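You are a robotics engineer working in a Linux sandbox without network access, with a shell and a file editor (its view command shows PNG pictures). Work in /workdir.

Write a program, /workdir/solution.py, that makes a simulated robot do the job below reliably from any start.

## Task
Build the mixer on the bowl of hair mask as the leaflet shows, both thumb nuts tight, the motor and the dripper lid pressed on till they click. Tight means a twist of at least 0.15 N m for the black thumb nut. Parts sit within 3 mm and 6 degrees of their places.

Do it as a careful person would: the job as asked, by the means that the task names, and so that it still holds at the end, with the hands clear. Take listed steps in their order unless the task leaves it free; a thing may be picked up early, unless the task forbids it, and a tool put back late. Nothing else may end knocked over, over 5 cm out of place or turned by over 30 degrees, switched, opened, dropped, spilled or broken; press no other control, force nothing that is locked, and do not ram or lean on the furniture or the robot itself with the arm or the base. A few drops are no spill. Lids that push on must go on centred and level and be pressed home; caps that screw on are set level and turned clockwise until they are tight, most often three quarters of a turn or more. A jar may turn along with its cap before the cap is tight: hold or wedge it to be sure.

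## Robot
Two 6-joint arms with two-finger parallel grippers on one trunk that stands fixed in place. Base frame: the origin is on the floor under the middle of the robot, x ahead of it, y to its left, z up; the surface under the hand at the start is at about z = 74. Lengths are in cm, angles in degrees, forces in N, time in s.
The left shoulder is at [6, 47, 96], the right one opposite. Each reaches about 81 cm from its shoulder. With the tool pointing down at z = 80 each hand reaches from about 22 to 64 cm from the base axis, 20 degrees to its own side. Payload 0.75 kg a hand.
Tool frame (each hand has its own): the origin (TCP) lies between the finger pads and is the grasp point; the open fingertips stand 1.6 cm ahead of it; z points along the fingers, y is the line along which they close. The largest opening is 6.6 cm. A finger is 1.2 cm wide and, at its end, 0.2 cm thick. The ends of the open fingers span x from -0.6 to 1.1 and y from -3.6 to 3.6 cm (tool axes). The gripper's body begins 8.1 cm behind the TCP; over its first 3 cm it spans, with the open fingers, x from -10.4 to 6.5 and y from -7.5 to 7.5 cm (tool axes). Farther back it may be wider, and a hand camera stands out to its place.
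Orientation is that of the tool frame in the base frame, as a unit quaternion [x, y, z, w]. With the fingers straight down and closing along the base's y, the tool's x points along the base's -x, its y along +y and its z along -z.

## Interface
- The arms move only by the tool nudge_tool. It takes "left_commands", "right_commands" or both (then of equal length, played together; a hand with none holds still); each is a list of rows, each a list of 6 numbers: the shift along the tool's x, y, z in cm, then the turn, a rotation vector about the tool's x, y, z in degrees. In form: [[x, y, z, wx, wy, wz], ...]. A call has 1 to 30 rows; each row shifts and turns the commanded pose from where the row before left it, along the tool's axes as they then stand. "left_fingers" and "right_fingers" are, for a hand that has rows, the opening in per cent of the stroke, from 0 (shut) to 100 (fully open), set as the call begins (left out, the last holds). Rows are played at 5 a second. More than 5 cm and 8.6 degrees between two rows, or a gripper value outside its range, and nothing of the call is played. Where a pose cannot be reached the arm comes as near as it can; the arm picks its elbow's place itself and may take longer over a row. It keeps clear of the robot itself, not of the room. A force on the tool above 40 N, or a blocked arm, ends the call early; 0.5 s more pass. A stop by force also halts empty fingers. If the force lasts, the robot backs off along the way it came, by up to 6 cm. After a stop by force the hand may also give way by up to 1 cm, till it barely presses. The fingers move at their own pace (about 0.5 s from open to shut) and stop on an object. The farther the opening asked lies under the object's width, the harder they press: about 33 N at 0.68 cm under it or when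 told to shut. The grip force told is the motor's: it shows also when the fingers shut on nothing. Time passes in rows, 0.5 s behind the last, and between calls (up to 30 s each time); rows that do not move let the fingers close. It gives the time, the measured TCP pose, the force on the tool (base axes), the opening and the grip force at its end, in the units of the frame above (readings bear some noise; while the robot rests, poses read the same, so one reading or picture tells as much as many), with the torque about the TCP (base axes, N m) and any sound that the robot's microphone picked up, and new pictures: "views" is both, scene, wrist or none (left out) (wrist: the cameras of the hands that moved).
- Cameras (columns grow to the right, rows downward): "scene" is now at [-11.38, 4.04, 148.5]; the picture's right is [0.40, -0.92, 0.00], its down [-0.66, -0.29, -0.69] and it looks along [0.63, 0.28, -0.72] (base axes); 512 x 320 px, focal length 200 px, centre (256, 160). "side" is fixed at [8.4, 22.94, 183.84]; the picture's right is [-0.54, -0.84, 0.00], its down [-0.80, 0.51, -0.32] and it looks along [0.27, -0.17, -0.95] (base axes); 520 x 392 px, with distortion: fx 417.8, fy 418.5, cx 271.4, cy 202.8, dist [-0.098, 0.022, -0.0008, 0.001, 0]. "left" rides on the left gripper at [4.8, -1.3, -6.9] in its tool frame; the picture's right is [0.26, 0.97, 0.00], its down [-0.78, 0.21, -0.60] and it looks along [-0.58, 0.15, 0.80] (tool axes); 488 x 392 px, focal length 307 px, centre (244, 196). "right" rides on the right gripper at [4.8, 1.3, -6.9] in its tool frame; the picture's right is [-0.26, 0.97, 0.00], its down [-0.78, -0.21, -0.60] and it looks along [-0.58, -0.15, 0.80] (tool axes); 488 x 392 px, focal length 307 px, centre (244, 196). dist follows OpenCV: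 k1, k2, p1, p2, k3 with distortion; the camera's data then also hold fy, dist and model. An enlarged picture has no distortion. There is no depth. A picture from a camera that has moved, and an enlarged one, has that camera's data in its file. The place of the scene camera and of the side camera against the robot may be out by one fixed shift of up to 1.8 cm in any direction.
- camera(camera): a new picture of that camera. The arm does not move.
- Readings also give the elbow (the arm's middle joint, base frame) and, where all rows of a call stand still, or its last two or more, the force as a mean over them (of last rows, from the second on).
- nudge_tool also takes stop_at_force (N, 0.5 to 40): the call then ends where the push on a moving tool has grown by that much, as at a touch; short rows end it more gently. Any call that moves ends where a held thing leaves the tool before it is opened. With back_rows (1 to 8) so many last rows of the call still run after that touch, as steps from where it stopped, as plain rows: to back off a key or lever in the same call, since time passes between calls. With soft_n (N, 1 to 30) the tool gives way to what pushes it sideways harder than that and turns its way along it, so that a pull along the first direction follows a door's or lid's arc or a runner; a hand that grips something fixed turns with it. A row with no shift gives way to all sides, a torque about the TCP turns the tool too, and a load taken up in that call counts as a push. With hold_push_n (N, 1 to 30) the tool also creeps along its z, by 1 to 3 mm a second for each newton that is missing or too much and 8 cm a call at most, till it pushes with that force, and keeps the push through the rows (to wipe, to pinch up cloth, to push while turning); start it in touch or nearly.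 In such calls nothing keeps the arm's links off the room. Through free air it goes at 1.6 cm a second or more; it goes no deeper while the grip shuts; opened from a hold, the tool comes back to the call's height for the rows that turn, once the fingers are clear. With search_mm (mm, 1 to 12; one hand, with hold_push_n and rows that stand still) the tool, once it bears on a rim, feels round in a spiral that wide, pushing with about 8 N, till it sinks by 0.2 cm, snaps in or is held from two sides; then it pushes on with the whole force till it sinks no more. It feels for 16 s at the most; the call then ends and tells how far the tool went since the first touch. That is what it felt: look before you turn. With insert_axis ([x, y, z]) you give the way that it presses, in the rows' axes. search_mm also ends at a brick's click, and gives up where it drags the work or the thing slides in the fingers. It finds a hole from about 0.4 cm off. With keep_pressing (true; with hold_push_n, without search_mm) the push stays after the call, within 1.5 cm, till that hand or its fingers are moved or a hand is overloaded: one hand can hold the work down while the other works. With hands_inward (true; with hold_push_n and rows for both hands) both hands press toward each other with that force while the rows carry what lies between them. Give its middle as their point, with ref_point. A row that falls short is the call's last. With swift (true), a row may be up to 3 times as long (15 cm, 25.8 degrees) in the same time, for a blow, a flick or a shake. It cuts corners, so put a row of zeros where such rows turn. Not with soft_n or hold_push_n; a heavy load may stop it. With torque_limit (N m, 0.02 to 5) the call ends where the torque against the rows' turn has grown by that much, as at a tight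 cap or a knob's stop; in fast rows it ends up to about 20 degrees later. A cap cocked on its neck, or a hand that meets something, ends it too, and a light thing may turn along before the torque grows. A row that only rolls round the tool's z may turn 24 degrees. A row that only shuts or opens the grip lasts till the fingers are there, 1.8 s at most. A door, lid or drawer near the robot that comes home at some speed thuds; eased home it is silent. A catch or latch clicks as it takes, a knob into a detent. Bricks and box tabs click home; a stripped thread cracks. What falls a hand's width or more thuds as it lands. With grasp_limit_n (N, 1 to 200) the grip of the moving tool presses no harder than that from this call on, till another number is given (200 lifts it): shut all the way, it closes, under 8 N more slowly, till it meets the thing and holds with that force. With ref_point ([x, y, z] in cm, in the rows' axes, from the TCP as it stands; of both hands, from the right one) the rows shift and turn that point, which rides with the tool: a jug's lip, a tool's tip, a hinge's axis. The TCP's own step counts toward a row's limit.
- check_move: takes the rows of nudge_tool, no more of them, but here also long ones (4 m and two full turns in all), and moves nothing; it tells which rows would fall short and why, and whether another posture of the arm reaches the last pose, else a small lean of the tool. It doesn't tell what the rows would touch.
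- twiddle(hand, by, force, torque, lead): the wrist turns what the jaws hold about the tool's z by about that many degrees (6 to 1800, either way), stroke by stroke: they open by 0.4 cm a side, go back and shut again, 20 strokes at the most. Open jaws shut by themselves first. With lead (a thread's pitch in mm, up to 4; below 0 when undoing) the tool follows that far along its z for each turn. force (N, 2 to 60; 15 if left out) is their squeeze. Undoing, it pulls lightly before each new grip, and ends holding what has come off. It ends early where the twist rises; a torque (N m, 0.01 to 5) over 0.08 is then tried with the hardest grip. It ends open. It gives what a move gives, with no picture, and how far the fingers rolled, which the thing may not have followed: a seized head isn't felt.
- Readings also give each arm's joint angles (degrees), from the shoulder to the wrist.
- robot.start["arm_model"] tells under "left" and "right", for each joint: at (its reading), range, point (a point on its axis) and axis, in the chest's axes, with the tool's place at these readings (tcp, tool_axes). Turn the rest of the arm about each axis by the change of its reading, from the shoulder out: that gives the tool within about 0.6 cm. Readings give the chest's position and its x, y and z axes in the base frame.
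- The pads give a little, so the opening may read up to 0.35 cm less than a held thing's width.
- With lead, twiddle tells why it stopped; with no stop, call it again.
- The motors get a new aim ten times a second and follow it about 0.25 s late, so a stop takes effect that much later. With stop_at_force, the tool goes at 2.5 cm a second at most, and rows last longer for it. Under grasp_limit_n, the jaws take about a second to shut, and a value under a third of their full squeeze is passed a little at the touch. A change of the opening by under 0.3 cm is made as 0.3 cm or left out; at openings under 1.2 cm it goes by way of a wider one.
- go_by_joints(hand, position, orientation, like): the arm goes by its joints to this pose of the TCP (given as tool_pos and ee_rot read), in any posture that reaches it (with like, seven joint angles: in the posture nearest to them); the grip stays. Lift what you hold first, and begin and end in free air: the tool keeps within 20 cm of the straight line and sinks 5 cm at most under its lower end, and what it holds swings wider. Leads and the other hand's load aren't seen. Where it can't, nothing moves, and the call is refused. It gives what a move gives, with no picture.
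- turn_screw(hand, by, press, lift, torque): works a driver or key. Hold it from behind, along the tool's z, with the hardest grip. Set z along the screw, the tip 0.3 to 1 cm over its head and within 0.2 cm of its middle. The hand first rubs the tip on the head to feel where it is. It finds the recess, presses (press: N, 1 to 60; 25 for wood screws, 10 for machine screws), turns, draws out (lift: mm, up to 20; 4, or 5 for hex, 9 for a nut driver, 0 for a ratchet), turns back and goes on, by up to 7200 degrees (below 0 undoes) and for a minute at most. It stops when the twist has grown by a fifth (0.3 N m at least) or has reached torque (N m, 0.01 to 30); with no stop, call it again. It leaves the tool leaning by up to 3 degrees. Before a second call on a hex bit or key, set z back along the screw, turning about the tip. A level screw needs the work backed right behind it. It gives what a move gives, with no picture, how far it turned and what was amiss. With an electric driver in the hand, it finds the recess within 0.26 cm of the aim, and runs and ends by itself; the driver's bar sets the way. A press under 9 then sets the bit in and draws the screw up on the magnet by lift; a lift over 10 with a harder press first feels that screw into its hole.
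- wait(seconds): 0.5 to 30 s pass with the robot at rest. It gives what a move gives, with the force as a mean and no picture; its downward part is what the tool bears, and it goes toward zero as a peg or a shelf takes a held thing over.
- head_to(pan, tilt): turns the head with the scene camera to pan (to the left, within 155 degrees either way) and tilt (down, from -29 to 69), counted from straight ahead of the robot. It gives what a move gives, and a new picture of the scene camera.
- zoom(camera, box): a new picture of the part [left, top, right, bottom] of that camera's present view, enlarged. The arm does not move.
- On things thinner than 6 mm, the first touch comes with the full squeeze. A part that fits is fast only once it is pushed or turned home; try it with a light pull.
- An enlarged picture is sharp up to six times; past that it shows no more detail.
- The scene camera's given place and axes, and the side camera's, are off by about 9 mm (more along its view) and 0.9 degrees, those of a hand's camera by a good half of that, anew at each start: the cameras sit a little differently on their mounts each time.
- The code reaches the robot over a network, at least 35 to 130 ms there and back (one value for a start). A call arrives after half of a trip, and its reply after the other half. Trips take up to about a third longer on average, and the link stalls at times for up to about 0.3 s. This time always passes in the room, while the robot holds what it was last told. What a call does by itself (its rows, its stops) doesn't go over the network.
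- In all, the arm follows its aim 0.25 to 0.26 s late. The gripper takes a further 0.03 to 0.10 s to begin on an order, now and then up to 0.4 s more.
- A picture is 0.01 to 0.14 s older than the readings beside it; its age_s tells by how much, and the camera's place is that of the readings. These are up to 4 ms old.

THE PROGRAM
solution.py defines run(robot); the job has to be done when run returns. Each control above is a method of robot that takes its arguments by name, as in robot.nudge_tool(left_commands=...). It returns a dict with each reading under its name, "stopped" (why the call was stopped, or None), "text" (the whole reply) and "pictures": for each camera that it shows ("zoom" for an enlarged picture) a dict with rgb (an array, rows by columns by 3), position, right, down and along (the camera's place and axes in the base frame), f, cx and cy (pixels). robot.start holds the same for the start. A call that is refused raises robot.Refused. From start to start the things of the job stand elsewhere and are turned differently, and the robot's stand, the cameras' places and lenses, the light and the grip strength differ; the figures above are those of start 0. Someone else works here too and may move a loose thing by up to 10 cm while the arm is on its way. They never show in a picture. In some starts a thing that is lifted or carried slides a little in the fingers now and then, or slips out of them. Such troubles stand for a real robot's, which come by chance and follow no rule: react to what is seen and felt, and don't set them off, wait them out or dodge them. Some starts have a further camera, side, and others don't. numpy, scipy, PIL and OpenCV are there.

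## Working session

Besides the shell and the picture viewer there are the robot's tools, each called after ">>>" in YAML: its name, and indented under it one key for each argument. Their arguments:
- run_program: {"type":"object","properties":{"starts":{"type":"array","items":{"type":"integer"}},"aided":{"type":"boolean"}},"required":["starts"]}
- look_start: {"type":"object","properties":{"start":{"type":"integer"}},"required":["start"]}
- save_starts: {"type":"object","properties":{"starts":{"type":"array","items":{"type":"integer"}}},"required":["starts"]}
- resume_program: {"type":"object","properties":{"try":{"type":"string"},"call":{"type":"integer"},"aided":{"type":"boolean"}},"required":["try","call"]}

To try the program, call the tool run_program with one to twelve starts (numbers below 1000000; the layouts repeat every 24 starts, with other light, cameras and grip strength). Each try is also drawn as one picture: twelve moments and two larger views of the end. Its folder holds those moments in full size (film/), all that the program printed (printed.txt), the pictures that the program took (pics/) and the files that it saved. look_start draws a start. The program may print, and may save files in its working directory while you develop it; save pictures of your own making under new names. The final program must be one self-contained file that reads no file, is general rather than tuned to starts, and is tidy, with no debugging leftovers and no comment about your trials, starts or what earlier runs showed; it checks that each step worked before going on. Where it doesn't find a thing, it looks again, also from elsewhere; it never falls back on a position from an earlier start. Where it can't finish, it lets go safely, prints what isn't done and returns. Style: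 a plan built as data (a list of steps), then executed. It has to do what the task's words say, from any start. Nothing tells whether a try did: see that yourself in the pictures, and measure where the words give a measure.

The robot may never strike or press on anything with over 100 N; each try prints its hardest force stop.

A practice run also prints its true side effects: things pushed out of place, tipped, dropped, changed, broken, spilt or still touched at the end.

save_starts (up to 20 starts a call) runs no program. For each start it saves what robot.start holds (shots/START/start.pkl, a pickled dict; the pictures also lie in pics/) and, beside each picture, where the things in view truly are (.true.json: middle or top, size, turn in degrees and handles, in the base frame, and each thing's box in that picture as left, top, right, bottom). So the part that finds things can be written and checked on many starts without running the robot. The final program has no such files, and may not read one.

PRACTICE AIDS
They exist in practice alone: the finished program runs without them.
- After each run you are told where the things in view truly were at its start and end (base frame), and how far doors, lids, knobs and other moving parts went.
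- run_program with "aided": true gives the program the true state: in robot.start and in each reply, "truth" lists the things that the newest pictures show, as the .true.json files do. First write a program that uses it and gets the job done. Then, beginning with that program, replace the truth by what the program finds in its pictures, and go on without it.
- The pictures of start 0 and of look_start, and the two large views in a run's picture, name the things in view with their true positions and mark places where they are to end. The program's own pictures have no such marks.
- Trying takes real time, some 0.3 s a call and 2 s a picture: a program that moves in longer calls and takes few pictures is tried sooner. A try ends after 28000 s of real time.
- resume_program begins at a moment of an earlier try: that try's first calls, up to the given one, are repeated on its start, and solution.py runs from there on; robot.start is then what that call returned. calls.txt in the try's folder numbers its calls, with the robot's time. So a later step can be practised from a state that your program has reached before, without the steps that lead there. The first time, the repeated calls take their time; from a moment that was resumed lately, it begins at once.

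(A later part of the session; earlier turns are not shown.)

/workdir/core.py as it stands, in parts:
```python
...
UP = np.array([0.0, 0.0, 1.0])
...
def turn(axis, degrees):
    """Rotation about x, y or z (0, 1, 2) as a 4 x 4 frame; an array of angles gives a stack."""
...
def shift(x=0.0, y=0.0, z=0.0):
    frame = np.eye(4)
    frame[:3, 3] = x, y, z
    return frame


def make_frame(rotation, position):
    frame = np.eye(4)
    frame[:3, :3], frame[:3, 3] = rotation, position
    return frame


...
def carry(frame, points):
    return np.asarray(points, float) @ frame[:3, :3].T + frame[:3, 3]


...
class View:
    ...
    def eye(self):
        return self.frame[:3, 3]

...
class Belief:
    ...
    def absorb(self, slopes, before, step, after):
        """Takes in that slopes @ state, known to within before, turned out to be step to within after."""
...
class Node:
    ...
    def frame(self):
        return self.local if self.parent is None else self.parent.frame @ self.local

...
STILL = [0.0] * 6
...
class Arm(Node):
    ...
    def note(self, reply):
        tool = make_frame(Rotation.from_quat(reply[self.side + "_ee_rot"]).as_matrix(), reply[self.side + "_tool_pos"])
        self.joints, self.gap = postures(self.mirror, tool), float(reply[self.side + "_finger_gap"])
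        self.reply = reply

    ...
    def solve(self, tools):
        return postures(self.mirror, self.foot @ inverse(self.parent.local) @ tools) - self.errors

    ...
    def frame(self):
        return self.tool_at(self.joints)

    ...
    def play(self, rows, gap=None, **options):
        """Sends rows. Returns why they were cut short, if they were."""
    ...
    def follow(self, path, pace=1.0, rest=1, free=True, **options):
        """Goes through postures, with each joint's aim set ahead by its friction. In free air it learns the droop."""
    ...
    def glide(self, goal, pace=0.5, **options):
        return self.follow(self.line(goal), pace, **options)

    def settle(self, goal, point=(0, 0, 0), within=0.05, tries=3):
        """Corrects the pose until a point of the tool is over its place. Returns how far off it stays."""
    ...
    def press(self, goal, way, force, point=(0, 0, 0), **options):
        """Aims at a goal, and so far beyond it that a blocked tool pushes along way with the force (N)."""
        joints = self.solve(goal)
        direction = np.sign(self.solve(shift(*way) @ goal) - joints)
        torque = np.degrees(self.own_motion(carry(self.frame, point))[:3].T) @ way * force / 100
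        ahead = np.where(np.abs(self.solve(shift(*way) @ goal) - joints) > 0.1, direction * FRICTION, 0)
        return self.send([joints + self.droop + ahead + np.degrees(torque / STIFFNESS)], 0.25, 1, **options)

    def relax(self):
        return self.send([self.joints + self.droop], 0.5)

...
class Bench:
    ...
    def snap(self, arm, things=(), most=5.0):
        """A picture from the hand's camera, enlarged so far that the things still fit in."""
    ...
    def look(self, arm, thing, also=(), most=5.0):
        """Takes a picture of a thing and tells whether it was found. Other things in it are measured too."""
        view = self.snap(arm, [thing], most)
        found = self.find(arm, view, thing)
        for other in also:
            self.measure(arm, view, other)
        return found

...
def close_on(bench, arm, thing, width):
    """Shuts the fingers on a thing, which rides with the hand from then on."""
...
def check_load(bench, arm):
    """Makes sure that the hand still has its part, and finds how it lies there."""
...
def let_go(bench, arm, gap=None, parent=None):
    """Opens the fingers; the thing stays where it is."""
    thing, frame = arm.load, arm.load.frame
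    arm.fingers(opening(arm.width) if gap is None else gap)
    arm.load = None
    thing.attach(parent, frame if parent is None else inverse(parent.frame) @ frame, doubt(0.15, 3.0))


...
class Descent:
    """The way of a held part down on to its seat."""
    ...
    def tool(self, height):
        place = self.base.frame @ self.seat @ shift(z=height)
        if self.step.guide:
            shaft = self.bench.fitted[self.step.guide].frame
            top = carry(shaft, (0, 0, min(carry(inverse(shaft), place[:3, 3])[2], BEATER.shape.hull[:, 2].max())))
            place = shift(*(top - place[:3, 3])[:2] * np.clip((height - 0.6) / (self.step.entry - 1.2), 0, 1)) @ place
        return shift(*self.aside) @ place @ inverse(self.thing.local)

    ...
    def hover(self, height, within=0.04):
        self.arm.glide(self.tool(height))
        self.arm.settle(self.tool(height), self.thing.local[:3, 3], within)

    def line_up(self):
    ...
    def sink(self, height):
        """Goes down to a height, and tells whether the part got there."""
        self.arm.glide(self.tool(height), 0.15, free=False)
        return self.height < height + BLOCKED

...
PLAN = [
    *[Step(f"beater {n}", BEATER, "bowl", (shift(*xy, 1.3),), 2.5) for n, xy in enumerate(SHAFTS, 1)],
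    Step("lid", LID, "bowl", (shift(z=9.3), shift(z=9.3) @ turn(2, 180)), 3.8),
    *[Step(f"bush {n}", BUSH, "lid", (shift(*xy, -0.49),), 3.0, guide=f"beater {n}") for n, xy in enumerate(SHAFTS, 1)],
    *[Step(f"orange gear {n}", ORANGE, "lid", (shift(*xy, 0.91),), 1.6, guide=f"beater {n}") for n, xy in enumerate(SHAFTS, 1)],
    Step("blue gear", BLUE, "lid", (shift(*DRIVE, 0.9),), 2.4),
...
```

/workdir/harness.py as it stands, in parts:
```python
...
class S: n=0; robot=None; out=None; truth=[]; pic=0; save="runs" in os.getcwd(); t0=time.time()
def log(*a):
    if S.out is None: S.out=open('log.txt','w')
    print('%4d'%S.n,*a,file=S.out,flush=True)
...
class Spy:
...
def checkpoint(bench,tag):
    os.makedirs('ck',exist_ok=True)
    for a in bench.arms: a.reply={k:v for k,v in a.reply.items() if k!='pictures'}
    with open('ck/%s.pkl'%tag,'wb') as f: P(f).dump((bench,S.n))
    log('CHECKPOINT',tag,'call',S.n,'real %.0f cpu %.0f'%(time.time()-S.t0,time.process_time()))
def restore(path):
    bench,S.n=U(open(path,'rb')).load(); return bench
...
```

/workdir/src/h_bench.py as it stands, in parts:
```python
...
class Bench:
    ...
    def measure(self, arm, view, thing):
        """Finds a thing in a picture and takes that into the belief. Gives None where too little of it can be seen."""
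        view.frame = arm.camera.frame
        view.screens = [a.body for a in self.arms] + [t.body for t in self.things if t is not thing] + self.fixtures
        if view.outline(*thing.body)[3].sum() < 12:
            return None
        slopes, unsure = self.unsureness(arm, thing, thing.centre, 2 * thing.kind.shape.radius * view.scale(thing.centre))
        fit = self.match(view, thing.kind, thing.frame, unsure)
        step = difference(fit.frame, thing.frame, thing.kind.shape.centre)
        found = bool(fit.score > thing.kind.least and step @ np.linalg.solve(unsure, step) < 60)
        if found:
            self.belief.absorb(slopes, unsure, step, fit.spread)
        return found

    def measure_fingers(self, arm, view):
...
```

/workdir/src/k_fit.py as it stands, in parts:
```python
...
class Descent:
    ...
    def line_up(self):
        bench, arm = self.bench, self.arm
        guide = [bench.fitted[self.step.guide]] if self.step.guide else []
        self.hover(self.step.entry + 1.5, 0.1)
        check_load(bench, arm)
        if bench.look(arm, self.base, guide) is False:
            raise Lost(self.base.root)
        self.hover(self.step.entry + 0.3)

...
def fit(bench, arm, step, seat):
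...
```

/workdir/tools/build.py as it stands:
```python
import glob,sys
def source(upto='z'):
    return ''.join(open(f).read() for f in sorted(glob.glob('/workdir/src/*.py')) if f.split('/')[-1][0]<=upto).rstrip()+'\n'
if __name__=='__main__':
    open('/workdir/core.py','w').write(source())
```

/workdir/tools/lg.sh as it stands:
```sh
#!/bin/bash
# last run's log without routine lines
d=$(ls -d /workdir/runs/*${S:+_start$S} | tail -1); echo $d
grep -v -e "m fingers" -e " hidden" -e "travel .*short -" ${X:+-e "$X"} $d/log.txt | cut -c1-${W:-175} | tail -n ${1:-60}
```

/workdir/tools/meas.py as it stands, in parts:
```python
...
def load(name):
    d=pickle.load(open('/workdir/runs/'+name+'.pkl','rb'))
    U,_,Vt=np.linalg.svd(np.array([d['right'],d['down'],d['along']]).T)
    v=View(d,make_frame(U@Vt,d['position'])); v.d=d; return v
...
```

```bash
cd /workdir; W=420 X=settle tools/lg.sh 50 | cut -c1-330
```

```text
/workdir/runs/028_start0
 416   m l cover score 0.60 seen 342 step [-0.    0.03 -0.08 -0.01 -0.04  0.04] chi 1 true [ 0.09  0.08 -0.05] tilt 0.1/0
 418   m l cover score 0.58 seen 343 step [ 0.05 -0.03 -0.06 -0.2  -0.07 -0.28] chi 2 true [ 0.09  0.06 -0.06] tilt 0.2/0
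 418 PICK left cover pitch -30 w 5.17 at [45.49 -6.14 77.14]
 420   m l cover score 0.62 seen 284 step [-0.03  0.01 -0.06  0.07 -0.01  0.26] chi 1 true [ 0.07  0.08 -0.06] tilt 0.1/0
 425   fingers left 0 -> 5.07 33.4
 427   m l cover score 0.57 seen 256 step [-0.02  0.06 -0.04  0.36  0.27  0.12] chi 0 true [ 0.04  0.02 -0.07] tilt 1.4/1
 427 FIT left cover pitch -30
 431   m l cover score 0.57 seen 256 step [ 0.   -0.   -0.01  0.09 -0.08  0.06] chi 0 true [ 0.06  0.05 -0.07] tilt 0.5/0
 437   sink to 4.04 at 3.95 aside [0. 0.] off [-0.   -0.01 -0.   -0.09 -0.17  0.27] F [2.0, -1.6, 3.8] gap 5.07
 438   sink to 3.50 at 3.41 aside [0. 0.] off [ 0.02 -0.11 -0.   -0.18  0.02 -0.16] F [1.0, -1.7, 3.5] gap 5.07
 439   sink to 2.96 at 2.81 aside [0. 0.] off [ 0.02 -0.08 -0.   -0.02  0.04 -0.14] F [1.4, -1.5, 4.2] gap 5.07
 440   sink to 2.36 at 2.16 aside [0. 0.] off [-0.01 -0.08 -0.    0.05  0.08  0.06] F [1.0, -2.4, 3.3] gap 5.07
 441   sink to 1.71 at 1.61 aside [0. 0.] off [ 0.06 -0.04  0.   -0.13  0.12 -0.16] F [3.5, -3.7, 1.9] gap 5.07
 442   sink to 1.16 at 1.03 aside [0. 0.] off [ 0.05 -0.05  0.   -0.13  0.08  0.02] F [0.7, -0.9, 3.9] gap 5.07
 443   sink to 0.58 at 0.43 aside [0. 0.] off [ 0.08 -0.03  0.   -0.02 -0.01  0.11] F [1.2, -1.0, 4.2] gap 5.07
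 444   sink to -0.02 at 0.01 aside [0. 0.] off [ 0.1  -0.02  0.   -0.   -0.2   0.24] F [1.3, -1.1, 6.7] gap 5.07
 445   sink to -0.25 at 0.00 aside [0. 0.] off [ 0.1  -0.02  0.   -0.   -0.2   0.24] F [4.3, -5.1, 9.5] gap 5.07
 447   fingers left 6.2 -> 6.18 0.0
 449   m l lid score 0.50 seen 141 step [ 0.08  0.03  0.01 -0.17  0.23  0.3 ] chi 3 true [0.05 0.12 0.03] tilt 0.1/0
 450   m l cover score 0.65 seen 270 step [ 0.01  0.    0.03 -0.16 -1.08 -0.17] chi 0 true [ 0.15  0.11 -0.09] tilt 1.3/1
 450 CHECKPOINT cover call 450 real 84 cpu 3
 452   m l thumb nut score 0.63 seen 212 step [ 0.01  0.01  0.04  0.14 -0.18 -0.12] chi 1 true [0.07 0.05 0.  ] tilt 0.3/0
 454   m l thumb nut score 0.63 seen 255 step [-0.12  0.06  0.07 -0.04  0.45  0.09] chi 6 true [ 0.02  0.1  -0.01] tilt 0.1/0
 454 PICK left thumb nut pitch 0 w 2.18 at [37.02 -1.2  75.79]
 456   m l thumb nut score 0.55 seen 212 step [ 0.03 -0.    0.05  0.08  0.04  0.02] chi 1 true [ 0.06  0.08 -0.01] tilt 0.1/0
 459   fingers left 0 -> 2.07 33.1
 461   m l thumb nut score 0.55 seen 230 step [-0.03  0.05  0.07  0.19  0.13 -0.  ] chi 0 true [0.05 0.07 0.01] tilt 1.1/1
 464   m l thumb nut score 0.55 seen 230 step [-0.01 -0.01  0.01 -0.04 -0.02 -0.03] chi 0 true [0.04 0.11 0.05] tilt 0.3/0
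 465   m l lid score 0.40 seen 44 step [ 0.02  0.   -0.03  0.03  0.07  0.5 ] chi 0 true [0.07 0.13 0.03] tilt 0.1/0
 469 CHECKPOINT nut hover call 469 real 114 cpu 4
 470   sink to 0.90 at 0.98 aside [0. 0.] off [-0.09 -0.05  0.    0.06 -0.08 -0.04] F [2.5, -1.7, 4.1] gap 2.07
 471   sink to 0.70 at 0.92 aside [0. 0.] off [ 0.03 -0.07  0.   -0.29 -0.19 -0.03] F [2.3, -0.6, 3.6] gap 2.07
 472   sink to 0.50 at 0.69 aside [0. 0.] off [-0.02  0.08 -0.   -0.05 -0.08  0.32] F [-2.8, 1.9, 3.9] gap 2.07
 473   sink to 0.30 at 0.68 aside [0. 0.] off [-0.01  0.08 -0.   -0.05 -0.08  0.2 ] F [1.3, -1.1, 8.4] gap 2.07
 474   sink to 0.10 at 0.67 aside [0. 0.] off [ 0.03  0.07 -0.   -0.05 -0.19  0.09] F [-1.3, 1.6, 12.2] gap 2.07
 474 CHECKPOINT nut down call 474 real 144 cpu 4
 475   m l thumb nut score 0.53 seen 233 step [-0.02  0.    0.02  0.16  0.5  -0.01] chi 0 true [0.06 0.09 0.05] tilt 0.4/0
 475 down [('mixer bow', [46.7, 18.9, 78.4], -99.0), ('bowl lid', [46.9, 18.9, 84.7], 82.0), ('gear cove', [45.3, 19.1, 85.8], 82.0), ('black thu', [55.7, -14.8, 75.8], -109.0), ('black thu', [47.2, 24.4, 88.2], 53.0)]
 476    ! twiddle the arm has no room for the strokes ['fingers rolled: 183.0', 'strokes: 5', 'stopped: the arm has no room for the strokes']
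 476 TW 0.9009481211753183 [  29.82   27.41   82.71   -2.69   70.94 -164.34] 2.07 [-6.1, 3.6, 1.4] [-0.28, -0.4, -0.01] 735.9
 477 after [('mixer bow', [46.7, 18.9, 78.4], -99.0), ('bowl lid', [46.8, 18.8, 84.7], 83.0), ('gear cove', [45.1, 19.0, 85.8], 83.0), ('black thu', [55.7, -14.8, 75.8], -109.0), ('black thu', [47.1, 24.3, 88.2], -129.0)]
 478    ! twiddle the arm has no room for the strokes ['fingers rolled: 3.0', 'strokes: 3', 'stopped: the arm has no room for the strokes']
 478 TW 0.6716603477733685 [  30.58   27.35   83.32   -4.13   70.38 -173.9 ] 2.07 [1.6, 0.1, -0.4] [-0.37, 0.08, 0.2] 760.5
 479 after [('mixer bow', [46.7, 18.9, 78.4], -99.0), ('bowl lid', [46.6, 18.8, 84.7], 84.0), ('gear cove', [45.0, 19.0, 85.8], 84.0), ('black thu', [55.7, -14.8, 75.8], -109.0), ('black thu', [46.9, 24.3, 88.2], -130.0)]
 480    ! twiddle  ['fingers rolled: 3.0', 'strokes: 3']
 480 TW 1.342982847685576 [  31.15   27.83   81.19   -4.61   73.07 -173.94] 6.59 [0.4, -0.3, -0.5] [0.01, -0.15, 0.09] 830.0
 481 after [('mixer bow', [46.7, 18.9, 78.4], -99.0), ('bowl lid', [46.6, 18.8, 84.7], 87.0), ('gear cove', [44.9, 18.8, 85.8], 87.0), ('black thu', [55.7, -14.8, 75.8], -109.0), ('black thu', [46.5, 24.3, 88.2], -128.0)]
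 482    ! twiddle the arm has no room for the strokes ['fingers rolled: 35.0', 'strokes: 3', 'stopped: the arm has no room for the strokes']
 482 TW 1.390758477422267 [  30.96   27.77   81.19   -4.86   73.32 -153.4 ] 2.04 [-7.1, 4.2, 0.4] [-0.28, -0.31, 0.01] 859.5
 483 after [('mixer bow', [46.7, 18.9, 78.4], -99.0), ('bowl lid', [46.6, 18.8, 84.7], 87.0), ('gear cove', [44.9, 18.8, 85.8], 87.0), ('black thu', [55.7, -14.8, 75.8], -109.0), ('black thu', [46.5, 24.3, 88.2], -164.0)]
```

```bash
cd /workdir; python3 -c "
import pickle; s=pickle.load(open('shots/0/start.pkl','rb')); print([j['range'] for j in s['arm_model']['left']['joints']] if 'joints' in s['arm_model']['left'] else s['arm_model']['left'])"; cat > solution.py <<'E'
import sys; sys.path.insert(0,'/workdir')
from exp0 import *
def tr(tag):
    log(tag,[(t['name'][:9],t['centre'],t['yaw']) for t in S.truth if t['name'] in('black thumb nut','bowl lid') and t['centre'][2]>80])
def roll(arm,to,step=24,**k):
    by=(to-arm.aim[5])*arm.mirror; n=int(np.ceil(abs(by)/step))
    st=arm.play([[0,0,0,0,0,by/n]]*n,**k)
    if st: arm.aim=arm.joints.copy()
    else: arm.aim=np.r_[arm.aim[:5],to]
    log('ROLL',arm.joints,'aim',arm.aim[5],arm.gap,arm.reply['left_force'],arm.reply['left_ft_torque'],arm.reply['time_s'])
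    return st
def run(robot):
    robot=Spy(robot); b=restore('/workdir/runs/028_start0/ck/nut hover.pkl')
    step=PLAN[9]; arm=b.left; thing=arm.load; seat=b.dev[0]
    d=Descent(b,arm,step,seat); d.hover(2.0)
    back=-160*arm.mirror
    d.seat=seat@turn(2,-(back-arm.joints[5])*arm.mirror); log(arm.joints,arm.solve(d.tool(2)))
    arm.follow([arm.solve(d.tool(2.4))],1.2,2)
    d.line_up()
    for h in (0.9,0.7,0.45): d.sink(h)
    checkpoint(b,'nut down')
    for i in range(9):
        st=roll(arm,-back,torque_limit=0.25)
        log('H',d.height); b.look(arm,thing); log('H',d.height); tr('after')
        if st: break
        let_go(b,arm,3.0,parent=d.base)
        roll(arm,back)
        b.look(arm,thing); h=d.height; log('H open',h)
        arm.settle(shift(*thing.frame[:3,3])@shift(*-d.tool(h)[:3,3])@shift(*d.tool(h)[:3,3])@np.eye(4)@shift(0,0,0)@make_frame(arm.frame[:3,:3],(0,0,0))@shift(0,0,-2.75) ,(0,0,2.75),0.05)
        close_on(b,arm,thing,2.18)
        arm.glide(shift(z=-0.15)@arm.frame,0.2,free=False)
E
python3 - <<'E'
import sys; sys.path.insert(0,'/workdir')
from harness import *
class R: pass
S.robot=None
b=restore('/workdir/runs/028_start0/ck/nut hover.pkl'); print(b.left.load.local, b.left.joints)
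E
```

```text
{'at': [51.76, 15.58, 0.0, 72.21, 0.07, 93.13, 51.55], 'range': [[-175.0, 175.0], [-104.0, 70.0], [0.0, 0.0], [2.0, 178.0], [-175.0, 175.0], [-105.0, 126.0], [-175.0, 175.0]], 'point': [[6.0, 47.0, -4.8], [6.0, 47.0, 0.0], [6.0, 47.0, 0.0], [14.54, 36.16, 27.3], [26.91, 20.47, 28.07], [33.09, 12.62, 28.46], [32.98, 12.74, 17.98]], 'axis': [[0.0, 0.0, -1.0], [0.7855, 0.6189, 0.0], [0.0, 0.0, 0.0], [0.7855, 0.6189, 0.0], [-0.6184, 0.7849, -0.0386], [0.7855, 0.6189, -0.0012], [0.0108, -0.0118, 0.9999]], 'slides': [False, False, False, False, False, False, False], 'tcp': [32.88, 12.85, 8.48], 'tool_axes': [[-0.9999, 0.003, 0.0101], [0.0031, 0.9999, 0.0117], [-0.01, 0.0117, -0.9999]]}
[[-0.5   0.87 -0.   -0.  ]
 [ 0.87  0.5   0.   -0.01]
 [ 0.01  0.   -1.    2.14]
 [ 0.    0.    0.    1.  ]] [29.33 27.38 82.39 -1.89 71.03 25.94]
```

```bash
cd /workdir; python3 - <<'E'
s=open('solution.py').read()
i=s.index("        arm.settle(shift(*thing.frame"); j=s.index("        close_on")
s=s[:i]+"        arm.settle(shift(*thing.frame[:3,3]-carry(arm.frame,(0,0,2.1)))@arm.frame,(0,0,2.1),0.05)\n"+s[j:]
open('solution.py','w').write(s)
E
```

```text
(no output)
```

>>> resume_program:
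  try: "028_start0"
  call: 469
  aided: true

```text
start 0: the program crashed; ended at 710 s after 9 calls; force stops 0; side effects: mixer nut1 is still touched; picture: runs/029_start0/film.png
truly, at the start (base frame, cm): mixer bowl middle [46.6, 19.0, 78.4], turned -99.0 degrees; wire beater middle [34.2, 56.9, 80.0], turned -25.0 degrees; orange gear middle [33.9, -25.6, 75.4], turned 122.0 degrees; wire beater middle [35.0, 37.4, 80.0], turned -135.0 degrees; grey bush middle [41.6, 59.8, 75.5], turned -95.0 degrees; orange gear middle [57.9, -23.8, 75.6], turned 105.0 degrees; bowl lid middle [50.5, 39.7, 77.5], turned 78.0 degrees; blue gear middle [37.4, -6.7, 76.1], turned 91.0 degrees; gear cover middle [45.4, -6.2, 77.2], turned -92.0 degrees; oil dripper middle [57.8, 2.2, 77.1], turned 139.0 degrees; red drip pin middle [57.3, -18.1, 78.7], turned -92.0 degrees; black thumb nut middle [55.7, -14.8, 75.8], turned -109.0 degrees; black thumb nut middle [37.0, -1.3, 75.8], turned -4.0 degrees; cordless motor middle [47.2, -23.2, 77.0], turned 74.0 degrees; dripper lid middle [60.6, -12.1, 75.5], turned -97.0 degrees; parts board middle [46.5, -11.7, 77.3], turned -92.0 degrees
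truly, at the end (base frame, cm): mixer bowl middle [46.7, 18.9, 78.4], turned -99.0 degrees; wire beater middle [47.1, 21.0, 80.5], turned -71.0 degrees; orange gear middle [46.6, 16.6, 85.0], turned 124.0 degrees; orange gear middle [47.2, 20.9, 85.0], turned 94.0 degrees; bowl lid middle [46.9, 18.8, 84.7], turned 82.0 degrees; blue gear middle [43.3, 20.5, 85.5], turned 136.0 degrees; gear cover middle [45.2, 19.0, 85.8], turned 82.0 degrees; oil dripper middle [57.8, 2.2, 77.1], turned 139.0 degrees; red drip pin middle [57.3, -18.1, 78.7], turned -92.0 degrees; black thumb nut middle [55.7, -14.8, 75.8], turned -109.0 degrees; black thumb nut middle [47.2, 24.4, 89.8], turned 172.0 degrees; cordless motor middle [48.1, -21.5, 77.0], turned 64.0 degrees; dripper lid middle [60.6, -12.1, 75.5], turned -97.0 degrees; leaflet middle [76.8, 19.3, 87.3], turned -83.0 degrees; parts board middle [44.6, 50.5, 75.4], turned -91.0 degrees; parts board middle [46.5, -11.7, 77.3], turned -92.0 degrees
Traceback (most recent call last):
  File "solution.py", line 19, in run
    d.line_up()
    ~~~~~~~~~^^
  File "/workdir/core.py", line 1563, in line_up
    raise Lost(self.base.root)
core.Lost: <core.Thing object at 0x7f6f36c8d950>
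```

```bash
cd /workdir; W=200 tools/lg.sh 150 | grep -v fingers
```

```text
/workdir/runs/029_start0
 473   settle [ 0.08 -0.02  0.04 -0.18 -0.18  0.15]
 473 [29.29 26.76 81.46 -1.66 72.47 25.67] [ 29.14  27.    81.16  -1.21  73.01 159.56]
 476   settle [-0.    0.06 -0.17 -0.12  0.25  0.03]
 477   m l thumb nut score 0.55 seen 219 step [-0.   -0.01 -0.01 -0.19  0.11  0.01] chi 0 true [ 0.05  0.02 -0.04] tilt 0.5/1
 478   m FAIL l lid score 0.25 seen 35 step [-0.06 -0.03 -0.09  0.03 -0.26 -0.35] chi 2 true [0.07 0.13 0.03] tilt 0.1/0
 478   m FAIL l lid score 0.29 seen 35 step [-0.03 -0.01  0.09 -0.98  0.51  1.18] chi 2 true [0.07 0.13 0.03] tilt 0.1/0
 478   m FAIL l lid score 0.27 seen 36 step [-0.03 -0.    0.08 -1.02  0.57  1.21] chi 0 true [0.07 0.13 0.03] tilt 0.1/0
```

```bash
cd /workdir; python3 - <<'E'
p='src/h_bench.py'; s=open(p).read()
s=s.replace('''            self.belief.absorb(slopes, unsure, step, fit.spread)
        return found
''','''            self.belief.absorb(slopes, unsure, step, fit.spread)
        return found if found or fit.seen > 60 else None
''')
open(p,'w').write(s)
p='src/k_fit.py'; s=open(p).read()
s=s.replace('''        guide = [bench.fitted[self.step.guide]] if self.step.guide else []
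        self.hover(self.step.entry + 1.5, 0.1)
        check_load(bench, arm)
        if bench.look(arm, self.base, guide) is False:''','''        self.hover(self.step.entry + 2.0, 0.1)
        check_load(bench, arm)
        if bench.look(arm, self.base, [t for t in bench.fitted.values() if t is not self.base]) is False:''')
open(p,'w').write(s)
E
python3 tools/build.py
```

```text
(no output)
```

>>> resume_program:
  try: "028_start0"
  call: 469
  aided: true

```text
start 0: the program ran to its end; ended at 813 s after 82 calls; force stops 0; side effects: mixer nut1 is still touched; picture: runs/030_start0/film.png
truly, at the start (base frame, cm): mixer bowl middle [46.6, 19.0, 78.4], turned -99.0 degrees; wire beater middle [34.2, 56.9, 80.0], turned -25.0 degrees; orange gear middle [33.9, -25.6, 75.4], turned 122.0 degrees; wire beater middle [35.0, 37.4, 80.0], turned -135.0 degrees; grey bush middle [41.6, 59.8, 75.5], turned -95.0 degrees; orange gear middle [57.9, -23.8, 75.6], turned 105.0 degrees; bowl lid middle [50.5, 39.7, 77.5], turned 78.0 degrees; blue gear middle [37.4, -6.7, 76.1], turned 91.0 degrees; gear cover middle [45.4, -6.2, 77.2], turned -92.0 degrees; oil dripper middle [57.8, 2.2, 77.1], turned 139.0 degrees; red drip pin middle [57.3, -18.1, 78.7], turned -92.0 degrees; black thumb nut middle [55.7, -14.8, 75.8], turned -109.0 degrees; black thumb nut middle [37.0, -1.3, 75.8], turned -4.0 degrees; cordless motor middle [47.2, -23.2, 77.0], turned 74.0 degrees; dripper lid middle [60.6, -12.1, 75.5], turned -97.0 degrees; parts board middle [46.5, -11.7, 77.3], turned -92.0 degrees
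truly, at the end (base frame, cm): mixer bowl middle [44.4, 18.2, 78.4], turned -119.0 degrees; bowl lid middle [44.6, 18.2, 84.9], turned 61.0 degrees; blue gear middle [42.0, 21.1, 85.7], turned 113.0 degrees; gear cover middle [43.2, 19.0, 86.0], turned 61.0 degrees; oil dripper middle [57.8, 2.2, 77.1], turned 139.0 degrees; red drip pin middle [57.3, -18.1, 78.7], turned -92.0 degrees; black thumb nut middle [55.7, -14.8, 75.8], turned -109.0 degrees; black thumb nut middle [47.0, 23.3, 87.7], turned 48.0 degrees; cordless motor middle [48.1, -21.5, 77.0], turned 64.0 degrees; dripper lid middle [60.6, -12.1, 75.5], turned -97.0 degrees; leaflet middle [76.8, 19.3, 87.3], turned -83.0 degrees; parts board middle [44.6, 50.5, 75.4], turned -91.0 degrees; parts board middle [46.5, -11.7, 77.3], turned -92.0 degrees
```

```bash
cd /workdir; W=160 tools/lg.sh 150 | grep -v -e fingers -e "m l thumb" -e settle
```

```text
/workdir/runs/030_start0
 473 [29.28 26.72 81.61 -1.66 72.36 25.67] [ 29.14  27.    81.16  -1.21  73.01 159.56]
 477   m l lid score 0.36 seen 32 step [-0.01 -0.07 -0.08  0.01  0.02 -0.03] chi 2 true [0.08 0.08 0.01] tilt 0.1/0
 477   m l cover score 0.50 seen 162 step [-0.05 -0.04 -0.04  0.08 -0.38 -0.65] chi 3 true [ 0.14  0.03 -0.1 ] tilt 1.6/1
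 481   sink to 0.90 at 0.87 aside [0. 0.] off [-0.01  0.03 -0.   -0.04 -0.05  0.1 ] F [3.8, -3.0, 3.5] gap 2.07
 482   sink to 0.70 at 0.85 aside [0. 0.] off [ 0.01  0.02  0.   -0.04 -0.05  0.1 ] F [-3.4, 1.9, 4.3] gap 2.07
 483   sink to 0.45 at 0.81 aside [0. 0.] off [ 0.06  0.02  0.   -0.19 -0.11  0.1 ] F [-4.0, 2.5, 5.9] gap 2.07
 483 CHECKPOINT nut down call 483 real 42 cpu 1
 484 ROLL [  29.11   27.8    82.61   -1.34   70.43 -159.73] aim -160.0 2.07 [-3.6, 2.1, 6.2] [0.03, -0.23, 0.03] 719.6
 484 H 0.6439600722671344
 485 H 0.6249832307447178
 485 after [('bowl lid', [46.9, 18.8, 84.7], 82.0), ('black thu', [47.3, 24.3, 88.2], -133.0)]
 487 ROLL [ 29.21  28.12  82.78  -1.38  70.24 159.63] aim 160.0 3.0 [-0.3, 0.0, 1.7] [0.22, 0.29, -0.04] 724.5
 488 H open 0.6498999434303698
 492 ROLL [  28.91   28.09   82.29   -1.5    70.39 -159.41] aim -160.0 2.04 [-3.6, 1.8, 2.9] [-0.06, -0.01, 0.05] 731.7
 492 H 0.5591465413685199
 493 H 0.5672054902610739
 493 after [('bowl lid', [46.8, 19.0, 84.7], 80.0), ('black thu', [47.4, 24.5, 88.1], -92.0)]
 495 ROLL [ 29.04  28.36  82.31  -1.5   70.47 159.75] aim 160.0 3.03 [-0.6, 1.3, 1.6] [0.24, 0.21, -0.01] 737.0
 496 H open 0.5669639339306229
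 501 ROLL [  28.81   28.42   82.18   -1.34   70.23 -159.56] aim -160.0 2.04 [6.8, -2.9, 6.4] [0.24, 0.34, 0.01] 745.4
 501 H 0.4678995905402701
 502 H 0.4802344825087772
 502 after [('bowl lid', [46.7, 19.0, 84.7], 78.0), ('black thu', [47.5, 24.5, 88.0], -51.0)]
 504 ROLL [ 28.81  28.47  82.51  -1.24  70.37 159.55] aim 160.0 3.03 [-5.0, 2.2, 2.0] [0.15, 0.19, -0.07] 750.3
 505 H open 0.4726759123673645
 511 ROLL [  28.89   28.51   81.69   -1.45   70.68 -159.57] aim -160.0 2.04 [1.3, -0.4, 4.7] [0.4, 0.33, 0.05] 759.0
 511 H 0.39119201138994697
 512 H 0.3927050222186921
 512 after [('bowl lid', [46.6, 19.0, 84.7], 77.0), ('black thu', [47.4, 24.5, 87.9], -11.0)]
 514 ROLL [ 29.09  28.57  81.93  -1.39  70.52 159.51] aim 160.0 3.03 [-7.4, 2.9, 0.6] [-0.13, -0.29, 0.0] 764.4
 515 H open 0.4004669475485656
 521 ROLL [  29.01   28.34   82.37   -1.33   69.86 -159.47] aim -160.0 2.04 [1.5, -0.2, 1.6] [0.05, 0.07, -0.01] 773.5
 521 H 0.2809261294379297
 522 H 0.29426796586885473
 522 after [('bowl lid', [46.5, 18.9, 84.7], 76.0), ('black thu', [47.4, 24.3, 87.8], 30.0)]
 524 ROLL [ 29.19  28.42  82.47  -1.27  70.01 159.73] aim 160.0 3.03 [2.7, -2.3, 1.5] [0.15, 0.26, -0.01] 778.4
 525 H open 0.3048640210196538
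 530 ROLL [  28.69   28.42   82.37   -0.94   69.49 -159.35] aim -160.0 2.04 [-0.8, 0.3, 2.2] [-0.29, 0.06, 0.04] 786.5
 530 H 0.19747027063891665
 531 H 0.2372656044352368
 531 after [('bowl lid', [46.6, 18.9, 84.7], 76.0), ('black thu', [47.6, 24.4, 87.7], 69.0)]
 533 ROLL [ 28.82  28.4   82.71  -1.21  69.2  159.71] aim 160.0 3.03 [-2.7, 1.3, 0.8] [-0.02, 0.05, 0.02] 791.4
 534 H open 0.22597188964054737
 540 ROLL [  28.88   28.18   83.15   -1.2    68.43 -159.06] aim -160.0 2.07 [-2.3, 2.3, 1.6] [-0.14, 0.06, 0.0] 800.4
 540 H 0.1061248151736578
 541 H 0.10991455516365534
 541 after [('bowl lid', [46.5, 18.9, 84.7], 75.0), ('black thu', [47.5, 24.3, 87.6], 111.0)]
 543 ROLL [ 29.03  28.35  83.2   -1.11  68.53 159.74] aim 160.0 3.0 [-2.1, 0.8, 0.3] [-0.12, -0.02, 0.03] 805.2
 544 H open 0.13889194263255433
 550   moved mixer bowl [46.7, 18.9, 78.4] -99.0 -> [44.4, 18.2, 78.4] -119.0
 550    ! nudge_tool stopped in row 5 (left hand): the torque grew by the amount asked; the commanded pose is now the measured one []
 550 ROLL [29.99 28.14 83.3  -0.39 68.51 98.11] aim 98.11037924509566 2.04 [1.1, -3.7, 1.0] [0.08, 0.08, -0.17] 812.8
 550 H 0.1410696880050608
 551 H 0.15295559972670958
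 551 after [('bowl lid', [44.6, 18.2, 84.9], 61.0), ('black thu', [47.0, 23.3, 87.7], 48.0)]
```

```bash
cd /workdir; tail -12 runs/030_start0/log.txt | cut -c1-120; tail -2 runs/030_start0/servo.jsonl | cut -c1-60; cat >> harness.py <<'E'
def rejoin(b,run,n):
    """Arms' state as it was after call n of a run."""
    S.n=n
    for a in b.arms: a.note(S.robot.start)
    for l in open('/workdir/runs/%s/servo.jsonl'%run):
        d=json.loads(l)
        if d['n']<=n:
            a=b.left if d['side']=='left' else b.right; a.aim=np.array(d['aim']); a.droop=np.array(d['droop'])
E
cat > solution.py <<'E'
import sys; sys.path.insert(0,'/workdir')
from exp0 import *
def tr(tag):
    log(tag,[(t['name'][:9],t['centre'],t['yaw']) for t in S.truth if t['name'] in('black thumb nut','bowl lid','mixer bowl') and t['centre'][2]>78])
def roll(arm,by,step=24,rest=0,**k):
    n=int(np.ceil(abs(by)/step))
    st=arm.play([[0,0,0,0,0,by/n]]*n+[STILL]*rest,**k)
    if st: arm.aim=arm.joints.copy()
    else: arm.aim=arm.aim+np.r_[0,0,0,0,0,by*arm.mirror]
    log('ROLL q %.2f lag %.2f'%(arm.joints[5],(arm.aim[5]-arm.joints[5])*arm.mirror),arm.gap,arm.reply['left_force'],arm.reply['left_ft_torque'],arm.frame[:3,3],[(t['centre'],t['yaw']) for t in S.truth if t['name']=='bowl lid'])
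    return st
def run(robot):
    robot=Spy(robot); b=restore('/workdir/runs/030_start0/ck/nut down.pkl'); rejoin(b,'030_start0',549)
    arm=b.left; log([t for t in robot.start['truth'] if 'nut' in t['name']])
    for i in range(40):
        roll(arm,2,2)
        if (arm.aim[5]-arm.joints[5])*arm.mirror>0.7 and i>3: break
    for i in range(5): roll(arm,1,1)
    tr('free'); roll(arm,-0.8)
    for P in (10,20,28):
        arm.press(arm.frame,-UP,P,(0,0,2.1)); log('PRESS',P,arm.reply['left_force'])
        for i in range(6): roll(arm,0.7,1)
        b.snap(arm); tr('P')
E
```

```text
 543 ROLL [ 29.03  28.35  83.2   -1.11  68.53 159.74] aim 160.0 3.0 [-2.1, 0.8, 0.3] [-0.12, -0.02, 0.03] 805.2
 544   m l thumb nut score 0.52 seen 231 step [-0.03 -0.02  0.04  0.01  0.23  0.1 ] chi 0 true [0.12 0.   0.09] tilt 0.6
 544 H open 0.13889194263255433
 547   settle [-0.08  0.02 -0.11  0.11  0.08  0.08]
 548   fingers left 0 -> 2.04 33.1
 550   moved mixer bowl [46.7, 18.9, 78.4] -99.0 -> [44.4, 18.2, 78.4] -119.0
 550    ! nudge_tool stopped in row 5 (left hand): the torque grew by the amount asked; the commanded pose is now the me
 550 ROLL [29.99 28.14 83.3  -0.39 68.51 98.11] aim 98.11037924509566 2.04 [1.1, -3.7, 1.0] [0.08, 0.08, -0.17] 812.8
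 550 H 0.1410696880050608
 551   m l thumb nut score 0.51 seen 225 step [ 0.03  0.08  0.   -0.41  1.69 -0.08] chi 1 true [ 0.05 -0.02  0.  ] tilt 
 551 H 0.15295559972670958
 551 after [('bowl lid', [44.6, 18.2, 84.9], 61.0), ('black thu', [47.0, 23.3, 87.7], 48.0)]
{"n": 547, "side": "left", "q0": [28.99328667307543, 28.2076
{"n": 549, "side": "left", "q0": [28.975289484329927, 28.232
```

>>> resume_program:
  try: "030_start0"
  call: 549
  aided: true

```text
start 0: the program ran to its end; ended at 837 s after 35 calls; force stops 0; side effects: mixer nut1 is still touched; picture: runs/031_start0/film.png
truly, at the start (base frame, cm): mixer bowl middle [46.6, 19.0, 78.4], turned -99.0 degrees; wire beater middle [34.2, 56.9, 80.0], turned -25.0 degrees; orange gear middle [33.9, -25.6, 75.4], turned 122.0 degrees; wire beater middle [35.0, 37.4, 80.0], turned -135.0 degrees; grey bush middle [41.6, 59.8, 75.5], turned -95.0 degrees; orange gear middle [57.9, -23.8, 75.6], turned 105.0 degrees; bowl lid middle [50.5, 39.7, 77.5], turned 78.0 degrees; blue gear middle [37.4, -6.7, 76.1], turned 91.0 degrees; gear cover middle [45.4, -6.2, 77.2], turned -92.0 degrees; oil dripper middle [57.8, 2.2, 77.1], turned 139.0 degrees; red drip pin middle [57.3, -18.1, 78.7], turned -92.0 degrees; black thumb nut middle [55.7, -14.8, 75.8], turned -109.0 degrees; black thumb nut middle [37.0, -1.3, 75.8], turned -4.0 degrees; cordless motor middle [47.2, -23.2, 77.0], turned 74.0 degrees; dripper lid middle [60.6, -12.1, 75.5], turned -97.0 degrees; parts board middle [46.5, -11.7, 77.3], turned -92.0 degrees
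truly, at the end (base frame, cm): mixer bowl middle [46.7, 18.9, 78.4], turned -99.0 degrees; bowl lid middle [46.5, 18.9, 84.7], turned 76.0 degrees; blue gear middle [43.2, 20.9, 85.5], turned 128.0 degrees; gear cover middle [44.9, 19.3, 85.8], turned 76.0 degrees; oil dripper middle [57.8, 2.2, 77.1], turned 139.0 degrees; red drip pin middle [57.3, -18.1, 78.7], turned -92.0 degrees; black thumb nut middle [55.7, -14.8, 75.8], turned -109.0 degrees; black thumb nut middle [47.4, 24.4, 87.6], turned 90.0 degrees; cordless motor middle [48.1, -21.5, 77.0], turned 64.0 degrees; dripper lid middle [60.6, -12.1, 75.5], turned -97.0 degrees; leaflet middle [76.8, 19.3, 87.3], turned -83.0 degrees; parts board middle [44.6, 50.5, 75.4], turned -91.0 degrees; parts board middle [46.5, -11.7, 77.3], turned -92.0 degrees
```

```bash
cd /workdir; W=600 tools/lg.sh 150
```

```text
/workdir/runs/031_start0
 549 [{'name': 'black thumb nut', 'centre': [55.7, -14.8, 75.8], 'size': [2.2, 2.2, 2.0], 'yaw': -109.0, 'tilt': 0, 'foot_top_z': [74.8, 76.8]}, {'name': 'black thumb nut', 'centre': [47.4, 24.3, 87.6], 'size': [2.2, 2.2, 2.0], 'yaw': 111.0, 'tilt': 0, 'foot_top_z': [86.6, 88.6]}]
 550 ROLL q 158.03 lag 0.44 2.04 [1.5, -1.7, 6.8] [0.19, 0.44, 0.02] [47.48 24.42 88.68] [([46.5, 18.9, 84.7], 76.0)]
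 551 ROLL q 156.13 lag 0.55 2.04 [1.9, -1.2, 7.9] [0.15, 0.42, 0.02] [47.48 24.42 88.68] [([46.5, 18.9, 84.7], 76.0)]
 552 ROLL q 154.15 lag 0.56 2.04 [1.0, -0.9, 7.2] [0.13, 0.41, 0.02] [47.48 24.42 88.68] [([46.5, 18.9, 84.7], 76.0)]
 553 ROLL q 152.31 lag 0.72 2.04 [0.4, -0.9, 5.0] [-0.01, 0.11, -0.01] [47.48 24.42 88.68] [([46.5, 18.9, 84.7], 76.0)]
 554 ROLL q 150.36 lag 0.78 2.04 [0.2, -0.5, 5.0] [0.05, 0.19, 0.05] [47.48 24.42 88.68] [([46.5, 18.9, 84.7], 76.0)]
 555 ROLL q 149.39 lag 0.80 2.04 [0.9, -0.8, 6.7] [0.19, 0.42, 0.05] [47.48 24.42 88.68] [([46.5, 18.9, 84.7], 76.0)]
 556 ROLL q 148.21 lag 0.62 2.04 [-0.5, -0.8, 5.4] [0.03, 0.17, 0.01] [47.48 24.42 88.68] [([46.5, 18.9, 84.7], 76.0)]
 557 ROLL q 147.35 lag 0.76 2.04 [1.2, 0.0, 4.7] [0.05, 0.16, 0.05] [47.48 24.42 88.68] [([46.5, 18.9, 84.7], 76.0)]
 558 ROLL q 146.37 lag 0.78 2.04 [-0.6, -0.7, 5.2] [0.01, 0.16, 0.04] [47.47 24.42 88.68] [([46.5, 18.9, 84.7], 76.0)]
 559 ROLL q 145.19 lag 0.60 2.04 [-4.1, 2.3, 4.0] [-0.06, 0.04, 0.03] [47.48 24.42 88.68] [([46.5, 18.9, 84.7], 76.0)]
 559 free [('mixer bow', [46.7, 18.9, 78.4], -99.0), ('bowl lid', [46.5, 18.9, 84.7], 76.0), ('black thu', [47.5, 24.3, 87.6], 96.0)]
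 560 ROLL q 145.13 lag -0.26 2.04 [-1.5, -0.5, 4.8] [0.02, 0.09, -0.07] [47.48 24.42 88.68] [([46.5, 18.9, 84.7], 76.0)]
 561 PRESS 10 [6.5, -4.2, 16.7]
 562 ROLL q 145.27 lag 0.84 2.04 [4.7, -3.4, 14.8] [-0.16, 0.25, 0.1] [47.48 24.43 88.67] [([46.5, 18.9, 84.7], 76.0)]
 563 ROLL q 144.54 lag 0.82 2.04 [6.5, -3.2, 14.4] [0.24, 0.16, 0.09] [47.48 24.43 88.67] [([46.5, 18.9, 84.7], 76.0)]
 564 ROLL q 144.19 lag 1.16 2.04 [5.3, -3.6, 16.8] [-0.11, 0.39, 0.11] [47.48 24.43 88.66] [([46.5, 18.9, 84.7], 76.0)]
 565 ROLL q 142.86 lag 0.54 2.04 [5.8, -4.2, 15.7] [0.29, 0.19, 0.1] [47.48 24.43 88.66] [([46.5, 18.9, 84.7], 76.0)]
 566 ROLL q 142.79 lag 1.17 2.04 [5.8, -3.0, 15.6] [-0.14, 0.4, 0.16] [47.48 24.43 88.66] [([46.5, 18.9, 84.7], 76.0)]
 567 ROLL q 141.91 lag 0.99 2.04 [-3.3, 1.7, 12.7] [-0.26, -0.3, 0.09] [47.47 24.43 88.66] [([46.5, 18.9, 84.7], 76.0)]
 568 P [('mixer bow', [46.7, 18.9, 78.4], -99.0), ('bowl lid', [46.5, 18.9, 84.7], 76.0), ('black thu', [47.5, 24.3, 87.6], 93.0)]
 569 PRESS 20 [3.9, -2.2, 26.3]
 570 ROLL q 141.88 lag 0.57 2.04 [5.7, -3.0, 26.4] [-0.07, 0.24, 0.1] [47.48 24.45 88.65] [([46.5, 18.9, 84.7], 76.0)]
 571 ROLL q 141.63 lag 1.02 2.04 [-0.2, -0.8, 25.1] [-0.2, -0.09, 0.13] [47.48 24.44 88.65] [([46.5, 18.9, 84.7], 76.0)]
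 572 ROLL q 140.97 lag 1.05 2.04 [0.7, -0.7, 25.2] [-0.06, 0.17, 0.17] [47.48 24.44 88.64] [([46.5, 18.9, 84.7], 76.0)]
 573 ROLL q 140.14 lag 0.93 2.04 [5.7, -3.4, 25.5] [0.01, 0.29, 0.19] [47.48 24.44 88.64] [([46.5, 18.9, 84.7], 76.0)]
 574 ROLL q 139.40 lag 0.89 2.04 [1.4, 0.2, 24.8] [-0.05, 0.2, 0.17] [47.48 24.45 88.63] [([46.5, 18.9, 84.7], 76.0)]
 575 ROLL q 138.82 lag 1.01 2.04 [0.2, 0.3, 25.1] [-0.07, 0.15, 0.21] [47.48 24.45 88.63] [([46.5, 18.9, 84.7], 76.0)]
 576 P [('mixer bow', [46.7, 18.9, 78.4], -99.0), ('bowl lid', [46.5, 18.9, 84.7], 76.0), ('black thu', [47.4, 24.3, 87.6], 91.0)]
 577 PRESS 28 [6.5, -3.8, 31.0]
 578 ROLL q 138.49 lag 0.20 2.04 [7.1, -4.3, 30.1] [0.02, 0.24, 0.1] [47.46 24.48 88.45] [([46.5, 18.9, 84.7], 76.0)]
 579 ROLL q 138.33 lag 0.74 2.04 [4.0, -2.9, 29.9] [0.03, 0.27, 0.16] [47.46 24.48 88.43] [([46.5, 18.9, 84.7], 76.0)]
 580 ROLL q 137.82 lag 0.93 2.04 [4.3, -2.8, 30.0] [0.01, 0.26, 0.15] [47.46 24.49 88.41] [([46.5, 18.9, 84.7], 76.0)]
 581 ROLL q 137.18 lag 0.99 2.04 [5.0, -3.4, 30.8] [-0.01, 0.3, 0.17] [47.45 24.49 88.39] [([46.5, 18.9, 84.7], 76.0)]
 582 ROLL q 136.52 lag 1.03 2.04 [0.3, -0.3, 30.1] [-0.04, 0.27, 0.2] [47.44 24.49 88.37] [([46.5, 18.9, 84.7], 76.0)]
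 583 ROLL q 136.04 lag 1.25 2.04 [0.2, -0.6, 29.5] [-0.16, 0.07, 0.19] [47.44 24.5  88.36] [([46.5, 18.9, 84.7], 76.0)]
 584 P [('mixer bow', [46.7, 18.9, 78.4], -99.0), ('bowl lid', [46.5, 18.9, 84.7], 76.0), ('black thu', [47.4, 24.4, 87.6], 90.0)]
```

```bash
cd /workdir; cat > solution.py <<'E'
import sys; sys.path.insert(0,'/workdir')
from exp0 import *
def roll(arm,by,step=24,rest=0,**k):
    n=int(np.ceil(abs(by)/step))
    st=arm.play([[0,0,0,0,0,by/n]]*n+[STILL]*rest,**k)
    if st: arm.aim=arm.joints.copy()
    else: arm.aim=arm.aim+np.r_[0,0,0,0,0,by*arm.mirror]
    y=[t['yaw'] for n in('bowl lid','mixer bowl','black thumb nut') for t in S.truth if t['name']==n and t['centre'][2]>78]
    log('q %.1f lag %.2f F %.0f T %.2f'%(arm.joints[5],(arm.aim[5]-arm.joints[5])*arm.mirror,arm.push,arm.reply['left_ft_torque'][2]),y,y[-1]-y[0])
    return y
def run(robot):
    robot=Spy(robot); b=restore('/workdir/runs/030_start0/ck/nut down.pkl'); rejoin(b,'030_start0',549)
    arm=b.left
    for i in range(24):
        y=roll(arm,3,1,1)
        if y[1]<-102: break
    for P in (10,20):
        y0=y[1]
        arm.press(arm.frame,-UP,P,(0,0,2.1)); log('PRESS',P,arm.reply['left_force'])
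        for i in range(14):
            y=roll(arm,2,1,1)
            if y[1]<y0-3: break
    arm.relax(); log('RELAX')
    for i in range(12): roll(arm,-2,1,1)
E
```

```text
(no output)
```

>>> resume_program:
  try: "030_start0"
  call: 549
  aided: true

```text
start 0: the program ran to its end; ended at 890 s after 64 calls; force stops 0; side effects: mixer cover is still touched; mixer nut1 is still touched; picture: runs/032_start0/film.png
truly, at the start (base frame, cm): mixer bowl middle [46.6, 19.0, 78.4], turned -99.0 degrees; wire beater middle [34.2, 56.9, 80.0], turned -25.0 degrees; orange gear middle [33.9, -25.6, 75.4], turned 122.0 degrees; wire beater middle [35.0, 37.4, 80.0], turned -135.0 degrees; grey bush middle [41.6, 59.8, 75.5], turned -95.0 degrees; orange gear middle [57.9, -23.8, 75.6], turned 105.0 degrees; bowl lid middle [50.5, 39.7, 77.5], turned 78.0 degrees; blue gear middle [37.4, -6.7, 76.1], turned 91.0 degrees; gear cover middle [45.4, -6.2, 77.2], turned -92.0 degrees; oil dripper middle [57.8, 2.2, 77.1], turned 139.0 degrees; red drip pin middle [57.3, -18.1, 78.7], turned -92.0 degrees; black thumb nut middle [55.7, -14.8, 75.8], turned -109.0 degrees; black thumb nut middle [37.0, -1.3, 75.8], turned -4.0 degrees; cordless motor middle [47.2, -23.2, 77.0], turned 74.0 degrees; dripper lid middle [60.6, -12.1, 75.5], turned -97.0 degrees; parts board middle [46.5, -11.7, 77.3], turned -92.0 degrees
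truly, at the end (base frame, cm): mixer bowl middle [46.1, 18.6, 78.4], turned -106.0 degrees; bowl lid middle [46.3, 18.6, 84.8], turned 76.0 degrees; blue gear middle [43.0, 20.6, 85.6], turned 128.0 degrees; gear cover middle [44.7, 19.0, 85.9], turned 76.0 degrees; oil dripper middle [57.8, 2.2, 77.1], turned 139.0 degrees; red drip pin middle [57.3, -18.1, 78.7], turned -92.0 degrees; black thumb nut middle [55.7, -14.8, 75.8], turned -109.0 degrees; black thumb nut middle [47.2, 24.0, 87.7], turned 71.0 degrees; cordless motor middle [48.1, -21.5, 77.0], turned 64.0 degrees; dripper lid middle [60.6, -12.1, 75.5], turned -97.0 degrees; leaflet middle [76.8, 19.3, 87.3], turned -83.0 degrees; parts board middle [44.6, 50.5, 75.4], turned -91.0 degrees; parts board middle [46.5, -11.7, 77.3], turned -92.0 degrees
```

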